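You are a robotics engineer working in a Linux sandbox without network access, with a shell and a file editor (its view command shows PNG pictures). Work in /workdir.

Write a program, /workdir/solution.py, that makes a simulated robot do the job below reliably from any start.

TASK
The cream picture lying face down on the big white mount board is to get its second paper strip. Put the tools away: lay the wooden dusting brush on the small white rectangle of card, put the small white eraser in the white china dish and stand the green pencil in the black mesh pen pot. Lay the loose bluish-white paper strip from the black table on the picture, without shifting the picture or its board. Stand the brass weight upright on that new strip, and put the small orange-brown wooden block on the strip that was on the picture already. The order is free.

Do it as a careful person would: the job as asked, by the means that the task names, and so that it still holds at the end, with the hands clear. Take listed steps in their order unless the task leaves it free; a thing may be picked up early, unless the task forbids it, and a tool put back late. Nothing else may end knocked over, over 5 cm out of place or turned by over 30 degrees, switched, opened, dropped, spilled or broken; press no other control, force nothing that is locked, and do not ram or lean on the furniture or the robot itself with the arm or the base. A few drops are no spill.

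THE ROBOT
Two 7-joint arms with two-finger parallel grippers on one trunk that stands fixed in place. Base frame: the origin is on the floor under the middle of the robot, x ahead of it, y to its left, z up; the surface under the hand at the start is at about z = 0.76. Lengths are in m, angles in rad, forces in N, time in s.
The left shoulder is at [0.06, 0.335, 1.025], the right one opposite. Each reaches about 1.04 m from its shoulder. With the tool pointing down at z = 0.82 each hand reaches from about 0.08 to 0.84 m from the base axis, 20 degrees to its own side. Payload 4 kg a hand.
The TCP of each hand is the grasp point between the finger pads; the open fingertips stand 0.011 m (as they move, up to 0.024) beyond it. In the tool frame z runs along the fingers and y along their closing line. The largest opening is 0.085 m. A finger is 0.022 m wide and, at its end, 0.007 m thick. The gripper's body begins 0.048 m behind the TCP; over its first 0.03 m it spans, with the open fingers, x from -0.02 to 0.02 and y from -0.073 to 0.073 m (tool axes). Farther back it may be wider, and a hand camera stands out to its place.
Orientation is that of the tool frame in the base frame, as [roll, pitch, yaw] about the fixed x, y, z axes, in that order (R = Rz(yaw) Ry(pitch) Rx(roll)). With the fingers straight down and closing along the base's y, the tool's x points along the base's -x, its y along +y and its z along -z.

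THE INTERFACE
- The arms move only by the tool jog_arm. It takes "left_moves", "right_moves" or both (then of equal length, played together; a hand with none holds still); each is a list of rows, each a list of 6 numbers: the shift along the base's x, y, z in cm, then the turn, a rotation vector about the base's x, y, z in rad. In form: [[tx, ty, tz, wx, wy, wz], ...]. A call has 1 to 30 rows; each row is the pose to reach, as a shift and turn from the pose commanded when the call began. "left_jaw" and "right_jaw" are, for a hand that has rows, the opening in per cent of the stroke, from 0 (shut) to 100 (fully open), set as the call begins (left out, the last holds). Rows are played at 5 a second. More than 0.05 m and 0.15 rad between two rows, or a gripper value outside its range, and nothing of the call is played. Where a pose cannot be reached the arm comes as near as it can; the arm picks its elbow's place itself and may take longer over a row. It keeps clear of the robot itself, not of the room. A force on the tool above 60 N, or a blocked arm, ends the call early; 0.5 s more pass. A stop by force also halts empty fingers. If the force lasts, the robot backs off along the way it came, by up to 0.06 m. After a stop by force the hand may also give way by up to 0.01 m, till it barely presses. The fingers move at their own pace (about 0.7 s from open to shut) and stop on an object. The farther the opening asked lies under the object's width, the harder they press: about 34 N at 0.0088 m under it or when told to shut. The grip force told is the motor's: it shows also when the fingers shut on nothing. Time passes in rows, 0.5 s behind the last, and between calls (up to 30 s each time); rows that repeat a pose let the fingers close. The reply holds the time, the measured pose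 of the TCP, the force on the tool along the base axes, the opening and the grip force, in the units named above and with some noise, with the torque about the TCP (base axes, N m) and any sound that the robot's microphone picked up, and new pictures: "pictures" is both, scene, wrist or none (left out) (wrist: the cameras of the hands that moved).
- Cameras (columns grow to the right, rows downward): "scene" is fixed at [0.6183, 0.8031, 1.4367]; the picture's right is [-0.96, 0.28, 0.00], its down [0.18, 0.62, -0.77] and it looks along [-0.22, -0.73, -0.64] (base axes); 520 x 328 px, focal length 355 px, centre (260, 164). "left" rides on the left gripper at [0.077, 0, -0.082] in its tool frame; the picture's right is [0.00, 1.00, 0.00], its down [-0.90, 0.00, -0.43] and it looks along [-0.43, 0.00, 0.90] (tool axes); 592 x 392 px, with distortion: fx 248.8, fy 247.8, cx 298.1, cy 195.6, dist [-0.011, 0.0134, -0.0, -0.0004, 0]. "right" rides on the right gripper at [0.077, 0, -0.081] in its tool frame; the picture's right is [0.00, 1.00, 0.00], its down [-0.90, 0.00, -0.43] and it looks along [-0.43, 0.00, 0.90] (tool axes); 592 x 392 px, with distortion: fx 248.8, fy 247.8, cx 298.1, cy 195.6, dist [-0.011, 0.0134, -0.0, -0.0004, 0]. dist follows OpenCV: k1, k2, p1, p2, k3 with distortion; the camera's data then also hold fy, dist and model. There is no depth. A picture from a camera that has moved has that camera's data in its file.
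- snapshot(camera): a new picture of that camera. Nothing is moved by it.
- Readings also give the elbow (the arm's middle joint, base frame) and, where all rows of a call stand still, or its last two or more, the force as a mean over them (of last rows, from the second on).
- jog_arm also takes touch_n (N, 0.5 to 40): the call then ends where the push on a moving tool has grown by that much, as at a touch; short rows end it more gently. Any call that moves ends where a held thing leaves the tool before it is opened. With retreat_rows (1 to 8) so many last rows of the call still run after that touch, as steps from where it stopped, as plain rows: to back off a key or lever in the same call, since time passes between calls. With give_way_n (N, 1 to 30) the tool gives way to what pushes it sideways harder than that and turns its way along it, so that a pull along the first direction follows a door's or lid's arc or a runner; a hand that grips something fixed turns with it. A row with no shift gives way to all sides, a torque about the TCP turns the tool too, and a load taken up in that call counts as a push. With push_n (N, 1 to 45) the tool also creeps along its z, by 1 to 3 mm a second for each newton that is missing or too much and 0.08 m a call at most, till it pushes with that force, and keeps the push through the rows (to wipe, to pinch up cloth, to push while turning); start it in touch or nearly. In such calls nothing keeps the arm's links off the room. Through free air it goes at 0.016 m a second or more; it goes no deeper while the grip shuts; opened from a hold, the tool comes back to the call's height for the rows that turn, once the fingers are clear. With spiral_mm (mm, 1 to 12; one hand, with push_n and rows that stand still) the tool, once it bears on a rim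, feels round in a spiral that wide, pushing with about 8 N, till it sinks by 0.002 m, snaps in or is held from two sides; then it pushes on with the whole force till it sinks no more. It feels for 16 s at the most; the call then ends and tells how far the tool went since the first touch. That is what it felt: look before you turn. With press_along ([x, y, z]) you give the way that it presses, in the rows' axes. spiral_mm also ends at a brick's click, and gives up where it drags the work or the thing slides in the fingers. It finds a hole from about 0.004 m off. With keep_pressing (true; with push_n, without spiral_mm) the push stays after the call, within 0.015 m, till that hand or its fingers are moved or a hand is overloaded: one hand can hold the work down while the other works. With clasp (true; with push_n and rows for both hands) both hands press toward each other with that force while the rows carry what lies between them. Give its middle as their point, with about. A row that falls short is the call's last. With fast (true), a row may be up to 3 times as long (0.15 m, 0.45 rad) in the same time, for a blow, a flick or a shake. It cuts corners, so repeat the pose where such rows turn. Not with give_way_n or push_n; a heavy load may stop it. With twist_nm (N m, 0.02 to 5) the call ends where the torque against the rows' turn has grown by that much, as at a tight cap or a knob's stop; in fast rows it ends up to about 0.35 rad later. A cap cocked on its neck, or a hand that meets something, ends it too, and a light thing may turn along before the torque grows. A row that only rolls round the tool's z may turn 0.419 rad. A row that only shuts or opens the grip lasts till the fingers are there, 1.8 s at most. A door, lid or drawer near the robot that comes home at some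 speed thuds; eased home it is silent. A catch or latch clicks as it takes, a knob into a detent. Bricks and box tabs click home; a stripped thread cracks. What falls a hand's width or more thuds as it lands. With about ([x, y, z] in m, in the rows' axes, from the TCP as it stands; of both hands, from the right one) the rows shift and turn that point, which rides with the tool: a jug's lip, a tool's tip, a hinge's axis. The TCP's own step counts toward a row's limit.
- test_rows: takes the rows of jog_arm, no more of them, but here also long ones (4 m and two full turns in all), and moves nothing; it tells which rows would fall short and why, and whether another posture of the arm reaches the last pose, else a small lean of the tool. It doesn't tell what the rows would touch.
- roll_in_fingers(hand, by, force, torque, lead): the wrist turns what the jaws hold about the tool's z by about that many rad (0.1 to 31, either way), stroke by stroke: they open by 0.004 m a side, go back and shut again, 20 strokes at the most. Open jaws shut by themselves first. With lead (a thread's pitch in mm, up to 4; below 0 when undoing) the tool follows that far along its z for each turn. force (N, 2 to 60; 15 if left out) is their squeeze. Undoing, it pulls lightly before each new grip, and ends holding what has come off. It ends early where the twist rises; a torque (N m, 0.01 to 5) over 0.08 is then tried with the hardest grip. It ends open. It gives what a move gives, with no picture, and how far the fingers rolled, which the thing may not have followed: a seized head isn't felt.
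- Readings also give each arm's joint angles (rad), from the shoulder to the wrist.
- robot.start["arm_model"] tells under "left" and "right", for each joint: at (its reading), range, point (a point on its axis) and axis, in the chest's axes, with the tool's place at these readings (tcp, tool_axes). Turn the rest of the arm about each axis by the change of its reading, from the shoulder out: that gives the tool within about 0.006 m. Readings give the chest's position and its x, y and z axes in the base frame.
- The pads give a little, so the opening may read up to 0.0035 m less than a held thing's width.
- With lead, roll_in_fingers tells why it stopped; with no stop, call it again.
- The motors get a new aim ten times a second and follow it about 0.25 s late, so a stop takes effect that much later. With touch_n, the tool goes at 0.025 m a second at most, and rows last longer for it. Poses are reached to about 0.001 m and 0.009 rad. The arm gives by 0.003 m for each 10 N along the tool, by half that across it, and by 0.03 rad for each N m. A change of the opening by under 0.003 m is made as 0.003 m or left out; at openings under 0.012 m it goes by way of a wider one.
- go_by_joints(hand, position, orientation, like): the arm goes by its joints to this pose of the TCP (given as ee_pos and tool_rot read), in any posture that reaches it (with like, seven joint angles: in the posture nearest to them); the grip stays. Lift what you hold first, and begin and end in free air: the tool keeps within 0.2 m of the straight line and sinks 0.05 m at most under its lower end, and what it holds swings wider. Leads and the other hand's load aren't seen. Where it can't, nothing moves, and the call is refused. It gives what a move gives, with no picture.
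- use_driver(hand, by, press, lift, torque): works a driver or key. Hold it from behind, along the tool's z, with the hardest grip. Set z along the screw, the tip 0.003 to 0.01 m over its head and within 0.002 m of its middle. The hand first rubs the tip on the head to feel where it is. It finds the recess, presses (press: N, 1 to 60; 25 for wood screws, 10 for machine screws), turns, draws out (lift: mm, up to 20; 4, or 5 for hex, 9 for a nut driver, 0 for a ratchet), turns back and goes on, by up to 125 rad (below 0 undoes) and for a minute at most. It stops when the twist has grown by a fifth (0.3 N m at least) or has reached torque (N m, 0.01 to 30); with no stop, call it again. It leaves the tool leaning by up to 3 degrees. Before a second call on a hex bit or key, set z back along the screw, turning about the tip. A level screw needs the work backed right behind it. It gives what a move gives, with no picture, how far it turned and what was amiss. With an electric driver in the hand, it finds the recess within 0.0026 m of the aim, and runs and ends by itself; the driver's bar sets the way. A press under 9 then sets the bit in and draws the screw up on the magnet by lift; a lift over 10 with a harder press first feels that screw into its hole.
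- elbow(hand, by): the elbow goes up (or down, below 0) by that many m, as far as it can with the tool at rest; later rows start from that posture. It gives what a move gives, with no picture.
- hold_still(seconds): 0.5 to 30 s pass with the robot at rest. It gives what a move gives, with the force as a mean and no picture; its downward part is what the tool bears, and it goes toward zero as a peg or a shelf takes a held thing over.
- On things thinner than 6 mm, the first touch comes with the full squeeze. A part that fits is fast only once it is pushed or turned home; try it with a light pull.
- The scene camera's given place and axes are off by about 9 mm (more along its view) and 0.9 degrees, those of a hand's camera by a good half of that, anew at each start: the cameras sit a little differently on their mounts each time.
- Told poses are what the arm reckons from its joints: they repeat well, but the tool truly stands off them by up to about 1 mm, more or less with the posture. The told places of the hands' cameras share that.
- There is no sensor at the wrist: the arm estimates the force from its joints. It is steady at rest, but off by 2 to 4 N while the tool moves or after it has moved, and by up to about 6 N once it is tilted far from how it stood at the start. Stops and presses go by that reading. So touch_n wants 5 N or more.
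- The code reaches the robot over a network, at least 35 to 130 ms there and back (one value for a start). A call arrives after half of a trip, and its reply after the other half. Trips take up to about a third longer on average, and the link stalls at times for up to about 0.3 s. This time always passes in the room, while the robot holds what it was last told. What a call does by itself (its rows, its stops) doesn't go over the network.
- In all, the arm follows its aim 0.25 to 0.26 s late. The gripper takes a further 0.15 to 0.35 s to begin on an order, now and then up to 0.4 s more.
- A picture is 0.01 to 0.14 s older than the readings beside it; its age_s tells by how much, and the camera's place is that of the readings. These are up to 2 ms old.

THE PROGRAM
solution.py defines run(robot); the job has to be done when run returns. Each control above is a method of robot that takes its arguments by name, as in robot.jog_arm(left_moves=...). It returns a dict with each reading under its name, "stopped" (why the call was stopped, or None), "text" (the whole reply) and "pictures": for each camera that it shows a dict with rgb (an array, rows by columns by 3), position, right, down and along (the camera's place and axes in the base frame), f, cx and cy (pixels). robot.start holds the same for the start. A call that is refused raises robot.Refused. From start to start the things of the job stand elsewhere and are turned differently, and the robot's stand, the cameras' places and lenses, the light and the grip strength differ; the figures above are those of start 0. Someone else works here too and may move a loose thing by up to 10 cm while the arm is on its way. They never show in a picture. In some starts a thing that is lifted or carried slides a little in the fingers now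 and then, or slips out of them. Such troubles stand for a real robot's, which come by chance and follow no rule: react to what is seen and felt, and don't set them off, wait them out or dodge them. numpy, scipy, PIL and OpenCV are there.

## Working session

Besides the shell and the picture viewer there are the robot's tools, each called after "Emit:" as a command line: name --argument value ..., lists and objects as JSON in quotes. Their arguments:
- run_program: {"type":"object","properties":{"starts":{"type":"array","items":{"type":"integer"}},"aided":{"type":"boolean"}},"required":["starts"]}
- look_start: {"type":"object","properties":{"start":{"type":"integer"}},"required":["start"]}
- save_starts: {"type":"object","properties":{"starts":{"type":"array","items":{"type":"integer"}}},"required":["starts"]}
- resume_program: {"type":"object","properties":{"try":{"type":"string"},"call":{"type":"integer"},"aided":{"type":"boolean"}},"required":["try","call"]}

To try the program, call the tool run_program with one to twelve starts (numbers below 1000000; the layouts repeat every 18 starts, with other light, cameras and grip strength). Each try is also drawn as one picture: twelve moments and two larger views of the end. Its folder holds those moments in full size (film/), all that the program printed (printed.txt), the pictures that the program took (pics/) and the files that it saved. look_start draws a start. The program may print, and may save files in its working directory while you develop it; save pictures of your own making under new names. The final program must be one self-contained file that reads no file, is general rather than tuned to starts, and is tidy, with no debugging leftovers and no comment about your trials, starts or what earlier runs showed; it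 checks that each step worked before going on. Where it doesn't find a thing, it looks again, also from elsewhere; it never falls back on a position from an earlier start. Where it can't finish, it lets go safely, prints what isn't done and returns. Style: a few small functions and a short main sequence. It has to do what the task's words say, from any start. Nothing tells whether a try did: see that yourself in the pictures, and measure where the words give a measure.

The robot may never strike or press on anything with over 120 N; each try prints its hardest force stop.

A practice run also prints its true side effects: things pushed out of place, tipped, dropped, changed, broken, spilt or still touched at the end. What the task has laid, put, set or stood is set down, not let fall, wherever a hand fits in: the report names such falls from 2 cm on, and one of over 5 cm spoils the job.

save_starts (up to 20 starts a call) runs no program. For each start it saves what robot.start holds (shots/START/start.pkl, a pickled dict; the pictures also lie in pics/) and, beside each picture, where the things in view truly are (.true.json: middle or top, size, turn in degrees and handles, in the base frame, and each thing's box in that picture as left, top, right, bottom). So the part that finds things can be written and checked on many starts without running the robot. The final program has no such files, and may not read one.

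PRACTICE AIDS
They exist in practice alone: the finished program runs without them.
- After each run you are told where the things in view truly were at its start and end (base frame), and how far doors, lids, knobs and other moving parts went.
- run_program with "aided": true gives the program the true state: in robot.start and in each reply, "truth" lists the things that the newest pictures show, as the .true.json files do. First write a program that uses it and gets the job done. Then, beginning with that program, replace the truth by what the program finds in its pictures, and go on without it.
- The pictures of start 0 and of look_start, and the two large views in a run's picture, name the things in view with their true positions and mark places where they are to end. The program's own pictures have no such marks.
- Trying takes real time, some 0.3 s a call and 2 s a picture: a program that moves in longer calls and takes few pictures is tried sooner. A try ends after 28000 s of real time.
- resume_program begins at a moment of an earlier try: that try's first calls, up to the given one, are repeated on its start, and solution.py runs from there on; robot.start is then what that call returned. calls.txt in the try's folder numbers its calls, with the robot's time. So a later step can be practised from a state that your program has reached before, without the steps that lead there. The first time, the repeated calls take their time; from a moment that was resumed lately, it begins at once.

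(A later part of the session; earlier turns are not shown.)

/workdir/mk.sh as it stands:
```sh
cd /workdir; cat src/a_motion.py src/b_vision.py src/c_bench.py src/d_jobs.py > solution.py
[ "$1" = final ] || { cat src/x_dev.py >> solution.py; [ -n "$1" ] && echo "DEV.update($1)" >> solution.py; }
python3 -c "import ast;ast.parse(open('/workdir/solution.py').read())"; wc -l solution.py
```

```bash
cd /workdir && cat src/c_bench.py
```

```text
# ---------------------------------------------------------------- keeping track of the table

CAMERA = np.array([0.077, 0.0, -0.082])
CELL = 0.005
GRID = np.stack(np.meshgrid(np.arange(0.1, 1.1, CELL), np.arange(-0.7, 0.8, CELL), [TABLE_Z], indexing="ij"), -1)[:, :, 0]
CLUTTER_HEIGHT = 0.032
FLOORS = {BOARD: 0.0015, CARD: 0.001, DISH: 0.004}
TWINS = {OLD_STRIP: NEW_STRIP, NEW_STRIP: OLD_STRIP}


class Places(dict):
    def __missing__(self, kind):
        raise Setback(f"the {kind.name} has not been found")


class Bench:
    """Where things are, and the looks that keep this up to date."""

    def __init__(self, robot):
        self.robot = robot
        self.arms = [Arm(robot, "left"), Arm(robot, "right")]
        self.at = Places()
        self.clutter = np.ones(GRID.shape[:2])

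    def other(self, arm):
        return self.arms[arm is self.arms[0]]

    def frame(self, kind):
        """A thing's pose, with the origin on what it lies on."""
        place = self.at[kind]
        floor = max((height for under, height in FLOORS.items()
                     if under in self.at and under.outside(self.at[under], place.pos) < 0), default=0)
        return Pose(place.at(0, 0, floor), turn(UP * place.yaw))

    def clearance(self, points, *ignored):
        """How far each point is from everything that stands on the table."""
        cells = np.moveaxis((points - GRID[0, 0])[..., :2] / CELL, -1, 0)
        height = points[..., 2] - TABLE_Z
        gaps = [np.maximum(ndimage.map_coordinates(self.clutter, cells, order=1, mode="nearest"), height - CLUTTER_HEIGHT)]
        gaps += [np.maximum(kind.outside(place, points), height - kind.size[2])
                 for kind, place in self.at.items() if kind.size[2] > 0.005 and kind not in ignored]
        return np.min(gaps, axis=0)

    def safe(self, pose):
        """The pose, raised if need be until the hand can swing over everything."""
        tallest = max(kind.size[2] for kind in [POT, *self.at])
        lowest = pose.place(hand_points(0.02))[:, 2].min()
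        return pose.raised(max(TABLE_Z + tallest + 0.06 - lowest, 0))

    def swing(self, arm, pose):
        """Take an empty hand up, and over to a place above the pose."""
        above = self.safe(arm.pose)
        if above.pos[2] > arm.pos[2] + 0.005:
            arm.move(above)
        pos, rot = self.safe(pose)
        arm.swing(arm.within_reach(pos, rot), rot)
        if arm.opening < STROKE - 0.005:
            arm.grip(STROKE)

    def park(self, arm):
        rest = Pose(arm.shoulder + [0.34, arm.side * 0.25, 0], attitude(arm.side * 0.6))
        if np.linalg.norm(arm.pos - rest.pos) > 0.05:
            self.swing(arm, rest)

    def travel(self, arm, pose):
        self.park(self.other(arm))
        self.swing(arm, pose)

    def view(self, arm):
        return View(self.robot.snapshot(camera=arm.name)["pictures"][arm.name], arm)

    def vantage(self, arm, point, distance, pitches=(0.2, 0.0, 0.4, -0.2, 0.6, -0.4, 0.8, -0.6, 1.0), aside=0.0):
        """A pose that has the point in good view of the hand's camera."""
        for pitch in pitches:
            rot = attitude(bearing(point - arm.shoulder) + aside, pitch)
            pose = self.safe(Pose(point - rot @ (CAMERA + distance * np.array([-0.25, 0, 0.97])), rot))
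            if arm.reaches(*pose):
                break
        return pose

    def look_at(self, point, distance=0.3, aside=0.0):
        arm = min(self.arms, key=lambda arm: np.linalg.norm(point - arm.shoulder))
        self.travel(arm, self.vantage(arm, point, distance, aside=aside))
        return self.view(arm)

    def sweep(self):
        """Views straight down that cover the table within reach."""
        for arm, out in product(self.arms[::-1], (0.53, 0.72)):
            rot = attitude(0, 0.3 if out < 0.6 else 0.44)
            self.travel(arm, Pose([out, 0.04 + arm.side * 0.26, TABLE_Z + 0.4] - rot @ CAMERA, rot))
            yield self.view(arm)

    def allowed(self, kind, places):
        """Where a thing may be, to tell it from others that look much like it."""
        fit = np.full(places.shape[:-1], True)
        if kind.host:
            host, margin = kind.host
            fit &= host.outside(self.at[host], places) < margin
        if kind in (ERASER, STRIP):
            fit &= self.clearance(places, ERASER) > 0.004
        if kind in TWINS:
            fit &= np.abs(self.at[BOARD].offset(places)[..., 1]) < 0.08
        if TWINS.get(kind) in self.at:
            fit &= kind.outside(self.at[TWINS[kind]], places) > 0.01
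        return fit

    def match(self, view, kind, centre, radius):
        found = search(view, kind, centre, radius, lambda places: self.allowed(kind, places))
        if found.score > 0.4 * kind.least:
            found = refine(view, kind, found)
            found.score *= self.allowed(kind, found.pos[None])[0]
        return found

    def locate(self, view, kind, known=None, radius=0.13):
        """Find a thing at or near its last known place; gives how far it has moved, or None."""
        known = known or self.at[kind]
        near = refine(view, kind, known)
        if near.seen < 0.2:
            return None
        found = self.match(view, kind, known.pos, radius)
        enough = max(found.score - 0.05, 0.8 * kind.least * max(near.seen, 0.5))
        if near.score > enough and self.allowed(kind, near.pos[None])[0]:
            found = near
        elif found.score < kind.least:
            return None
        turned = wrap(found.yaw - known.yaw, kind.period) if kind.period else 0.0
        self.at[kind] = Sighting(found.pos, known.yaw + turned, found.score)
        return np.linalg.norm(found.pos - known.pos) + abs(turned) * kind.radius

    def spot(self, views, kind):
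        """Find a thing anywhere in the views."""
        best = max((self.match(view, kind, view.eye, 0.4) for view in views), key=lambda found: found.score)
        if best.score > kind.least:
            self.at[kind] = best
        return best.score > kind.least

    def find(self, kind, placed=None):
        """Look for a thing, also as it shows once placed: where it was, from other sides and all over the table."""
        looks = list(dict.fromkeys([placed or kind, kind]))
        lasts = [self.at[look] for look in looks if look in self.at]
        sides = ((0.3, 0), (0.36, 0.9), (0.36, -0.9))
        spots = (np.array([x, y, TABLE_Z]) for y, x in product((0.4, 0.15, -0.1, -0.35), (0.4, 0.6, 0.8)))
        near = ((self.look_at(last.pos, *side), last) for last, side in product(lasts, sides))
        far = ((view, None) for view in chain(self.sweep(), map(self.look_at, spots)))
        for view, last in chain(near, far):
            for look in looks:
                if self.locate(view, look, last, 0.2) is not None if last else self.spot([view], look):
                    for former in set(looks) - {look}:
                        self.at.pop(former, None)
                    return view
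        raise Setback(f"the {kind.name} is nowhere to be seen")

    def map_clutter(self, views):
        """Distances from whatever else shows pale on the black table."""
        points = GRID + UP * 0.025
        seen = np.array([view.sample(view.clear, points) > 0.99 for view in views])
        pale = np.array([view.sample(view.value, points) > 105 for view in views])
        solid = (pale | ~seen).all(0) & seen.any(0)
        for kind, place in self.at.items():
            solid &= kind.outside(place, GRID) > 0.02
        patches, _ = ndimage.label(solid)
        solid &= np.bincount(patches.ravel())[patches] * CELL ** 2 > 0.001
        solid = ndimage.binary_fill_holes(ndimage.binary_closing(solid, iterations=3))
        self.clutter = (ndimage.distance_transform_edt(~solid) - 0.5) * CELL

    def survey(self):
        pictures = self.robot.start["pictures"]
        views = [View(pictures[arm.name], arm) for arm in self.arms] + list(self.sweep())
        if not self.spot(views, BOARD):
            self.find(BOARD)
        for arm, distance, aside in zip(self.arms[::-1], (0.36, 0.3), (0.0, -1.3)):
            self.travel(arm, self.vantage(arm, self.at[BOARD].pos, distance, aside=aside))
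            views.append(self.view(arm))
        self.at[BOARD] = calibrate(views, self.at[BOARD])
        for kind in (CARD, STRIP, OLD_STRIP, DISH, POT, WEIGHT, BLOCK, PENCIL, BRUSH, ERASER):
            if kind is ERASER:
                self.map_clutter(views)
            if not self.spot(views, kind):
                with suppress(Setback):
                    self.find(kind)
```

```bash
cd /workdir && cat src/d_jobs.py; cat src/x_dev.py
```

```text
# ---------------------------------------------------------------- taking and setting down

@dataclass
class Hold:
    """A place to take a thing: how far along it, how wide it is there, and the fingertips' height."""
    along: float
    width: float
    tips: float
    cost: float = 0.0

    @property
    def opening(self):
        return self.width + 0.02

    def grips(self, kind, tilt):
        """Costs and tool poses in the thing's frame: for taking it with a sideways tilt, and once it is held."""
        tilted = Pose(UP * abs(tilt) * 0.008, turn([tilt, 0, 0]))
        for yaw, pitch in product(np.arange(0, 6.28, np.pi if kind.period else np.pi / 8), np.arange(-6, 7) * 0.13):
            rot = attitude(yaw, pitch)
            tips = [self.along, 0, self.tips + 0.011 * abs(np.sin(pitch)) + 0.004 * np.cos(pitch)]
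            grip = Pose(tips - rot[:, 2] * (finger_reach(self.width) - 0.004), rot)
            yield self.cost + abs(pitch) + pitch ** 2, tilted @ grip, grip


@dataclass
class Job:
    """A thing, its home, how it shows there, and how far from the home's middle its ends may lie."""
    words: str
    do: Callable
    thing: Kind
    home: Kind
    placed: Kind
    slack: tuple
    holds: tuple = ()
    rests: Callable = None


class Plan(NamedTuple):
    cost: float
    arm: Arm = None
    pick: Pose = None
    grip: Pose = None
    hold: Hold = None
    rest: Pose = None


def strain(bench, arm, pose, opening, *ignored):
    """How awkward a pose is; infinite where it is out of reach or the hand would touch something."""
    if not (arm.reaches(*pose) and arm.reaches(*pose.raised(0.03))):
        return np.inf
    gap = bench.clearance(pose.place(hand_points(opening)), *ignored).min()
    wrist = pose.pos - arm.hand * pose.rot[:, 2]
    crossing = ramp(-arm.side * wrist[1], -0.3, 0.7)
    return 0.004 / gap + 0.06 * abs(arm.split(*pose)[1]) + crossing if gap > 0.002 else np.inf


def choose(bench, job, whim):
    """The easiest pairing of arm, grip and resting place; whim varies the choice where it keeps failing."""
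    thing, home = bench.frame(job.thing), bench.frame(job.home)
    ignored = [job.thing, DISH] if job.home is DISH else [job.thing]
    best = Plan(np.inf)
    for tilt in (0, 0.08, -0.08, 0.16, -0.16) if job.thing.period else (0,):
        plans = [Plan(cost + whim * np.random.rand() + strain(bench, arm, thing @ pick, hold.opening, job.thing),
                      arm, pick, grip, hold)
                 for arm, hold in product(bench.arms, job.holds) for cost, pick, grip in hold.grips(job.thing, tilt)]
        for plan in sorted(plans, key=lambda plan: plan.cost):
            for cost, rest in job.rests(plan.hold):
                if plan.cost + cost < best.cost:
                    cost += plan.cost + strain(bench, plan.arm, home @ rest @ plan.grip, plan.hold.opening, *ignored)
                    best = plan._replace(cost=cost, rest=rest) if cost < best.cost else best
        if best.arm:
            return best
    raise Setback(f"no hand can take the {job.thing.name} to the {job.home.name}")


def approach(bench, kind, plan, opening):
    """Bring the fingers just above a thing, looking from ever closer; gives the pose to take it at."""
    def sighted():
        moved = 0 if kind is NEW_STRIP else bench.locate(bench.view(plan.arm), kind)
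        if moved is None or moved > 0.015:
            raise Setback(f"the {kind.name} is not where it was")
        return bench.frame(kind) @ plan.pick

    bench.travel(plan.arm, bench.frame(kind) @ plan.pick)
    plan.arm.move(*map(sighted().raised, (0.11, 0.06)), step=0.025, opening=max(opening, 0.05))
    pose = sighted()
    plan.arm.move(pose.raised(0.05), opening=opening)
    return pose


def take(bench, kind, plan):
    arm = plan.arm
    pose = approach(bench, kind, plan, plan.hold.opening)
    arm.move(pose, step=0.005, touch_n=8)
    if np.linalg.norm(arm.pos - pose.pos) > 0.003:
        raise Setback(f"the fingers did not get down to the {kind.name}")
    arm.grip(0)
    if not arm.holds(plan.hold.width):
        arm.grip(plan.hold.opening)
        raise Setback(f"the fingers did not close on the {kind.name}")
    body = lattice(np.multiply([(-0.5, -0.5, 0), (0.5, 0.5, 1)], kind.size))
    arm.load = [(body - plan.grip.pos) @ plan.grip.rot]
    return pose


def carry(bench, kind, plan, goal):
    """Take the load to above the goal, no higher than what stands in the way demands; False if that fails."""
    arm = plan.arm
    points = np.concatenate([hand_points(plan.hold.width), *arm.load])

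    def headroom(pose):
        for lift in np.arange(0, 0.25, 0.004):
            lifted = Pose(arm.within_reach(*pose.raised(lift)), pose.rot).place(points)
            if lifted[:, 2].min() > TABLE_Z + 0.022 and bench.clearance(lifted, kind).min() > 0.01:
                break
        return lift

    way = [arm.pose] + arm.path([goal], 0.02)
    lifts = ndimage.maximum_filter1d([headroom(pose) for pose in way], 5)
    return arm.move(*map(Pose.raised, way, lifts), step=0.022) and arm.holds(plan.hold.width)


def lower(plan, goal):
    """Bring the load down until it all but rests, without pressing on what it comes to lie on; False if that fails."""
    arm = plan.arm
    if np.linalg.norm((arm.pos - goal.pos)[:2]) > 0.002:
        arm.move(goal.raised(arm.pos[2] - goal.pos[2]), step=0.015)
    if arm.move(goal.raised(0.012), step=0.005, touch_n=7):
        arm.move(goal.raised(0.003), step=0.001, touch_n=5)
    return arm.holds(plan.hold.width) and np.linalg.norm(arm.pos - goal.pos) < 0.02


def stayed(bench, arm, kind):
    """Look whether the place that the hand is over has stayed put; the pot shows only to the other hand."""
    if kind is POT:
        arm = bench.other(arm)
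        bench.swing(arm, bench.vantage(arm, bench.at[POT].pos, 0.45, (1.0, 1.1, 1.2)))
    return (bench.locate(bench.view(arm), kind) or 0) < 0.012


def deliver(bench, job, plan):
    """Bring the load down at its home, following the home if that is moved."""
    def goal():
        return bench.frame(job.home) @ plan.rest @ plan.grip

    for _ in range(4):
        if not carry(bench, job.thing, plan, goal()):
            break
        if stayed(bench, plan.arm, job.home):
            if not lower(plan, goal()):
                break
            if job.home is not POT or stayed(bench, plan.arm, POT):
                return
    raise Setback(f"the {job.thing.name} did not get to the {job.home.name}")


def transfer(bench, job, whim):
    """Take a thing to its home; where that goes wrong, set it back before letting go."""
    plan = choose(bench, job, whim)
    arm, origin = plan.arm, take(bench, job.thing, plan)
    try:
        deliver(bench, job, plan)
        body = bench.frame(job.home) @ plan.rest
        bench.at[job.placed] = Sighting(on_table(body.pos), bearing(body.rot[:, 0]))
    except Setback:
        if arm.holds(plan.hold.width) and carry(bench, job.thing, plan, origin):
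            lower(plan, origin)
        bench.at[job.thing].pos = on_table(arm.pose.place(arm.load[0].mean(0)))
        raise
    finally:
        arm.load = []
        arm.grip(plan.hold.width + 0.014)
        arm.move(arm.pose.raised(0.03), step=0.012)


# ---------------------------------------------------------------- the paper strip

def end_is_free(bench, strip, target):
    """Whether the fingers can get at the end of the strip that points to the target without touching the board."""
    end = strip.at(np.copysign(STRIP.size[0] / 2, strip.offset(target.pos)[0]))
    return BOARD.outside(bench.at[BOARD], end) > 0.02


def gather(arm, pose, span):
    """Push the strip's end up into an arch of that span; narrowing it only as the fingertips rise avoids a crease."""
    if arm.move(pose.raised(0.008), step=0.005, touch_n=8):
        arm.move(pose.raised(-0.008), step=0.002, touch_n=5)
    if abs(arm.pos[2] - pose.pos[2]) > 0.005:
        raise Setback("the fingers did not get down to the strip")
    arm.jog([[0] * 6] * 2, push_n=8)
    arm.jog([[0] * 6] * 6, 0.064, push_n=8)
    table = arm.pos[2] - finger_reach(arm.opening)
    arm.jog([[0, 0, 0.25, 0, 0, 0], [0, 0, 0.5, 0, 0, 0]])
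    for height, opening in ((0.001, 0.057), (0.004, span)):
        arm.move(arm.pose.raised(table + height + finger_reach(opening) - arm.pos[2]), step=0.002)
        arm.grip(opening)


def draw(bench, kind, goal, whim):
    """Draw the strip by its leading end, taken on the bare table, to the goal; gives where it was let go."""
    strip = bench.at[kind]
    if not end_is_free(bench, strip, goal):
        raise Setback("the strip cannot be taken without shifting the picture")
    way, yaw = np.sign(strip.offset(goal.pos)[0]), strip.yaw + wrap(goal.yaw - strip.yaw, np.pi)
    lead, span = way * (STRIP.size[0] / 2 - 0.0435 - 0.004 * whim), 0.045 if whim else 0.05
    end = Pose(goal.pos, turn(UP * yaw))
    grips = [Pose(np.array([lead, 0, finger_reach(STROKE)]), turn([0, 0.01 * way, 0]) @ attitude(side * np.pi / 2))
             for side in (1, -1)]
    plan = min((Plan(whim * np.random.rand() + strain(bench, arm, bench.frame(kind) @ grip, STROKE)
                     + strain(bench, arm, end @ grip, STROKE), arm, grip)
                for arm, grip in product(bench.arms, grips)), key=lambda plan: plan.cost)
    if plan.cost == np.inf:
        raise Setback("no hand can draw the strip to its place")
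    arm, start = plan.arm, approach(bench, kind, plan, STROKE)
    end = (end @ plan.pick).raised(finger_reach(span) - finger_reach(STROKE))
    gather(arm, start, span)
    if arm.move(arm.pose.raised(0.012), step=0.004) and arm.move(end.raised(0.022), step=0.012):
        arm.move(end.raised(0.009), step=0.004)
    arm.grip(STROKE)
    arm.move(arm.pose.raised(0.04), step=0.01)
    return Sighting(on_table(arm.pos) - lead * heading(yaw), yaw)


def lay_strip(bench, job, whim):
    """Draw the strip to beside the first one; if it has been left half way, draw it back onto the table instead."""
    board, first = bench.at[BOARD], bench.at[OLD_STRIP]
    along, across, _ = first.offset(board.pos)
    goal = Sighting(first.at(along, np.copysign(0.072, across)), first.yaw)
    kind = NEW_STRIP if NEW_STRIP in bench.at else STRIP
    strip = bench.at[kind]
    if not end_is_free(bench, strip, goal):
        ahead, apart = strip.offset(board.pos)[0], (STRIP.size[0] + BOARD.size[0]) / 2 + 0.055
        goal = Sighting(strip.at(ahead - np.copysign(apart, ahead)), strip.yaw)
    bench.at[STRIP], bench.at[NEW_STRIP] = strip, draw(bench, kind, goal, whim)


# ---------------------------------------------------------------- the jobs

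def lengthwise(shifts, rolls=(0,)):
    """Costs and poses for lying along a flat thing near its middle; a rolled thing comes down on one edge."""
    return [(3 * (abs(shift) + abs(skew) + abs(roll)),
             Pose(np.array([shift, 0, 0.029 * abs(roll)]), turn(UP * (flip + skew)) @ turn([roll, 0, 0])))
            for shift, roll, skew, flip in product(shifts, rolls, (0, 0.12, -0.12), (0, np.pi))]


def any_way_round(hold):
    return [(0.0, Pose(np.zeros(3), turn(UP * yaw))) for yaw in np.arange(0, 6.28, np.pi / 12)]


def on_end(hold):
    """Poses for the pencil on the pot's floor, leaning away from the hand."""
    rot = turn([0, -np.copysign(np.pi / 2 - 0.35, hold.along), 0])
    foot = np.array([-np.copysign(PENCIL.size[0] / 2, hold.along), 0, PENCIL.size[2] / 2])
    standing = Pose([-np.copysign(0.015, hold.along), 0, 0.003] - rot @ foot, rot)
    return [(cost, pose @ standing) for cost, pose in any_way_round(hold)]


JOBS = [
    Job("lay the brush on the card", transfer, BRUSH, CARD, BRUSH, (0.085, 0.025),
        (Hold(-0.035, 0.02, 0.002), Hold(0.04, 0.054, 0.002, 0.5)), lambda hold: lengthwise([0], np.arange(-4, 5) * 0.1)),
    Job("put the eraser in the dish", transfer, ERASER, DISH, DISHED_ERASER, (0.06, 0.06),
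        (Hold(0, 0.017, 0.0035),), any_way_round),
    Job("put the block on the first strip", transfer, BLOCK, OLD_STRIP, BLOCK, (0.13, 0.014),
        (Hold(0, 0.02, 0.004), Hold(-0.02, 0.02, 0.004, 0.3), Hold(0.02, 0.02, 0.004, 0.3)),
        lambda hold: lengthwise([0, 0.05, -0.05])),
    Job("lay the second strip on the picture", lay_strip, STRIP, BOARD, NEW_STRIP, (0.215, 0.07)),
    Job("stand the weight on the second strip", transfer, WEIGHT, NEW_STRIP, WEIGHT, (0.11, 0.012),
        (Hold(0, 0.05, 0.004), Hold(0, 0.024, 0.024, 1.0)), any_way_round),
    Job("stand the pencil in the pot", transfer, PENCIL, POT, POTTED_PENCIL, (0.06, 0.06),
        (Hold(-0.055, 0.0075, -0.0018), Hold(0.05, 0.0075, -0.0018)), on_end),
]


def is_home(bench, job):
    """Whether both ends of the thing were last seen within its home."""
    if job.placed not in bench.at:
        return False
    half = (job.placed.size[0] - job.placed.size[1]) / 2
    ends = np.array([bench.at[job.placed].at(along) for along in (-half, half)])
    return (np.abs(bench.at[job.home].offset(ends)[:, :2]) < job.slack).all()


def shows_done(bench, job):
    bench.locate(bench.find(job.thing, job.placed), job.home)
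    return is_home(bench, job)


def see_through(bench, job):
    """Work at a job until a fresh look shows it done."""
    if is_home(bench, job) and shows_done(bench, job):
        return
    for whim in np.linspace(0, 1, 8) ** 2:
        try:
            job.do(bench, job, whim)
        except Setback as trouble:
            print(f"Trying again to {job.words}: {trouble}.")
            bench.find(job.home)
        if shows_done(bench, job):
            return
    raise Setback("it went wrong too often")


def work_round(bench):
    """Go through the jobs, leaving out those whose home is not ready; gives those that are not done."""
    undone = []
    for job in JOBS:
        try:
            if any(job.home is earlier.placed for earlier in undone):
                raise Setback(f"the {job.home.name} is not in its place")
            see_through(bench, job)
        except Setback as trouble:
            print(f"Could not {job.words}: {trouble}.")
            undone.append(job)
    return undone


def run(robot):
    bench, undone = Bench(robot), JOBS
    try:
        bench.survey()
        work_round(bench)
        undone = work_round(bench)
        for arm in bench.arms:
            bench.park(arm)
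    except Setback as trouble:
        print(f"Stopping: {trouble}.")
    print("Not done: " + "; ".join(job.words for job in undone) + "." if undone else "All done.")


import pickle, time, traceback, builtins
DEV = dict(jobs=None)
LOG = []
TRUTH = {}
VIEWS = []
NAMES = {DISHED_ERASER: 'eraser', POTTED_PENCIL: 'green pencil', BOARD: 'white mount board', CARD: 'mount board offcut', STRIP: 'paper strip', NEW_STRIP: 'paper strip', OLD_STRIP: "picture's paper strip", DISH: 'white china dish', POT: 'pen pot', WEIGHT: 'brass paper weight', BLOCK: 'pine offcut', PENCIL: 'green pencil', ERASER: 'eraser', BRUSH: 'flat dusting brush'}
NOW = [0.0, 0]
def log(*a):
    LOG.append('%6.1f #%d ' % tuple(NOW) + ' '.join(str(x) for x in a))
def print(*a):
    log('PRINT', *a); builtins.print('%.0f' % NOW[0], *a)
def note_truth(r):
    for t in r.get('truth') or []:
        o = TRUTH.get(t['name'])
        if o and np.linalg.norm(np.subtract(o['centre'], t['centre'])) > 0.0015:
            log('   truth', t['name'], o['centre'], '->', t['centre'], 'yaw', o.get('yaw'), t.get('yaw'), 'tilt', t.get('tilt'), t.get('top_z'))
        if not o or np.linalg.norm(np.subtract(o['centre'], t['centre'])) > 0.0015: TRUTH[t['name']] = t
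        LAST[t['name']] = t; FIRST.setdefault(t['name'], t)
LAST = {}
class Logged:
    def __init__(s, robot): s.robot = robot; s.start = robot.start; s.Refused = robot.Refused; note_truth(robot.start)
    def __getattr__(s, name):
        def call(**k):
            NOW[1] += 1
            try: r = getattr(s.robot, name)(**k)
            except s.robot.Refused as e:
                log('REFUSED', name, str(e)[:300]); raise
            NOW[0] = r.get('time', NOW[0])
            if name != 'snapshot':
                h = k.get('hand') or ('left' if 'left_moves' in k else 'right')
                log(name, h[0], len(k.get(h + '_moves', [])), {a: (round(b, 1) if isinstance(b, float) else b) for a, b in k.items() if a in ('touch_n', 'push_n', h + '_jaw')},
                    np.round(r[h + '_ee_pos'], 4).tolist(), 'w%.4f' % r[h + '_gripper_width'], 'F', np.round(r[h + '_ft_force']).astype(int).tolist(), 'q', np.round(r[h + '_joint angles'], 1).tolist(), (r['stopped'] or '')[:90],
                    *[l[:160] for l in r['text'].split('\n') if 'sound' in l or 'short' in l or 'heard' in l])
            note_truth(r)
            return r
        return call
def mark(bench, arm, tag):
    bench.robot.snapshot(camera='scene'); bench.view(arm)
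    t = LAST.get('paper strip'); log('MARK', tag, t and (t['corners'], t['top_z'], t['lies_open']))
def _err(kind, s):
    t = LAST.get(NAMES[kind])
    if not t: return ''
    d = (s.pos - t['centre'])[:2] * 1000
    return 'err %.1f %.1f' % tuple(d)
_view, _locate, _spot, _choose, _run = Bench.view, Bench.locate, Bench.spot, choose, run
def view_(s, arm):
    v = _view(s, arm); VIEWS.append(dict(call=NOW[1], hand=arm.name, pic=v.picture, pos=arm.pos, rot=arm.rot, opening=arm.opening, load=arm.load, mount=arm.mount, at={k.name: (p.pos, p.yaw) for k, p in s.at.items()}, truth=dict(LAST)))
    return v
def locate_(s, view, kind, *a):
    m = _locate(s, view, kind, *a); p = s.at.get(kind) or a[0]
    log('  locate', kind.name, None if m is None else 'moved %.4f score %.2f' % (m, p.score), np.round(p.pos[:2], 4).tolist(), 'yaw %.0f' % np.degrees(p.yaw), _err(kind, p)); return m
def spot_(s, views, kind):
    ok = _spot(s, views, kind); p = s.at.get(kind)
    log('  spot', kind.name, ok, *(('score %.2f' % p.score, np.round(p.pos[:2], 4).tolist(), _err(kind, p)) if ok else ())); return ok
def choose_(bench, job, whim):
    p = _choose(bench, job, whim); log('PLAN', job.thing.name, p.arm.name, 'cost %.2f' % p.cost, p.hold, 'pitch %.2f' % np.arctan2(p.grip.rot[2, 0], -p.grip.rot[2, 2]), 'tilt %.2f' % p.pick.rot[2, 1]); return p
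Bench.view, Bench.locate, Bench.spot, choose = view_, locate_, spot_, choose_
FIRST = {}
def report():
    g = lambda n: np.array(LAST[n]['centre'])
    try:
        shift = lambda n: np.abs(np.subtract(LAST[n].get('own_corners', LAST[n]['centre']), FIRST[n].get('own_corners', FIRST[n]['centre']))).max() * 1e3
        return 'picture %.0f board %.0f old %.0f' % tuple(map(shift, ('watercolour picture', 'white mount board', "picture's paper strip")))
    except Exception as e: return repr(e)
_carry, _move, _draw = carry, Arm.move, draw
DROPS = {}
def carry(bench, kind, plan, goal):
    fr = DROPS.get(kind.name)
    if not fr: return _carry(bench, kind, plan, goal)
    f = fr.pop(0); arm = plan.arm
    def cut(*way, **k):
        _move(arm, *way[:max(int(len(way) * f), 1)], **k); log('INJECT drop', kind.name, f)
        arm.grip(plan.hold.width + 0.01); arm.grip(0); return False
    arm.move = cut
    try: return _carry(bench, kind, plan, goal)
    finally: del arm.move
def move_(arm, *way, **k):
    if DROPS.get('strip') and 0.04 < arm.opening < 0.06 and not arm.load and k.get('step') == 0.012 and np.linalg.norm(way[0].pos - arm.pos) > 0.3:
        f = DROPS['strip'].pop(0); _move(arm, Pose(arm.pos + (way[0].pos - arm.pos) * f, way[0].rot), **k); log('INJECT drop strip', f); arm.grip(STROKE)
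        if f > 0.2: return False
    return _move(arm, *way, **k)
Arm.move = move_
def draw(bench, kind, goal, whim):
    if 'shift' in DROPS:
        dx, dy, dyaw = DROPS.pop('shift'); s = bench.at[STRIP]; old = Sighting(s.pos, s.yaw)
        _draw(bench, kind, Sighting(s.pos + [dx, dy, 0], s.yaw + dyaw), 0); bench.at[STRIP] = old; log('INJECT shift')
    return _draw(bench, kind, goal, whim)
def run(robot):
    key = '%.4f' % robot.start['left_ee_pos'][0]
    DEV.update(DEV.get('by', {}).get(key, {})); DROPS.update(DEV.get('drops', {}))
    if DEV['jobs']: JOBS[:] = [JOBS[i] for i in DEV['jobs']]
    try: _run(Logged(robot))
    except Exception: print(traceback.format_exc())
    finally:
        log('END', report())
        open('log.txt', 'w').write('\n'.join(LOG) + '\n'); pickle.dump(VIEWS, open('views.pkl', 'wb'))
```

```bash
cd /workdir && bash mk.sh && cat tm.py && ls runs | tail -8
```

```text
1107 solution.py
# first truth change of each thing relative to the plan it falls in
import sys,re
for f in sys.argv[1:]:
    cur='survey'; o=[]; last=''
    for l in open(f+'/log.txt'):
        m=re.search(r'PLAN (\w+)',l)
        if m: cur=m[1]; held=False
        if "_jaw': 0.0" in l or 'push_n' in l: held=True; cur='strip' if 'push_n' in l else cur
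        m=re.search(r'truth (.*?) (\[.*?\]) -> (\[.*?\])',l)
        if m:
            n=m[1]; a,b=eval(m[2]),eval(m[3]); d=((a[0]-b[0])**2+(a[1]-b[1])**2)**.5
            if cur=='survey' or not(held and (cur in n or (cur=='block' and 'pine' in n))):
                o.append('%s:%s %.0fmm @%s'%(cur,n.split()[-1],d*1e3,l.split()[1]))
        if 'left the tool' in l: o.append('SLIP '+cur)
    print(f[5:],o)
021_start4
022_start25
022_start28
022_start35
023_start16
023_start20
023_start23
023_start4
```

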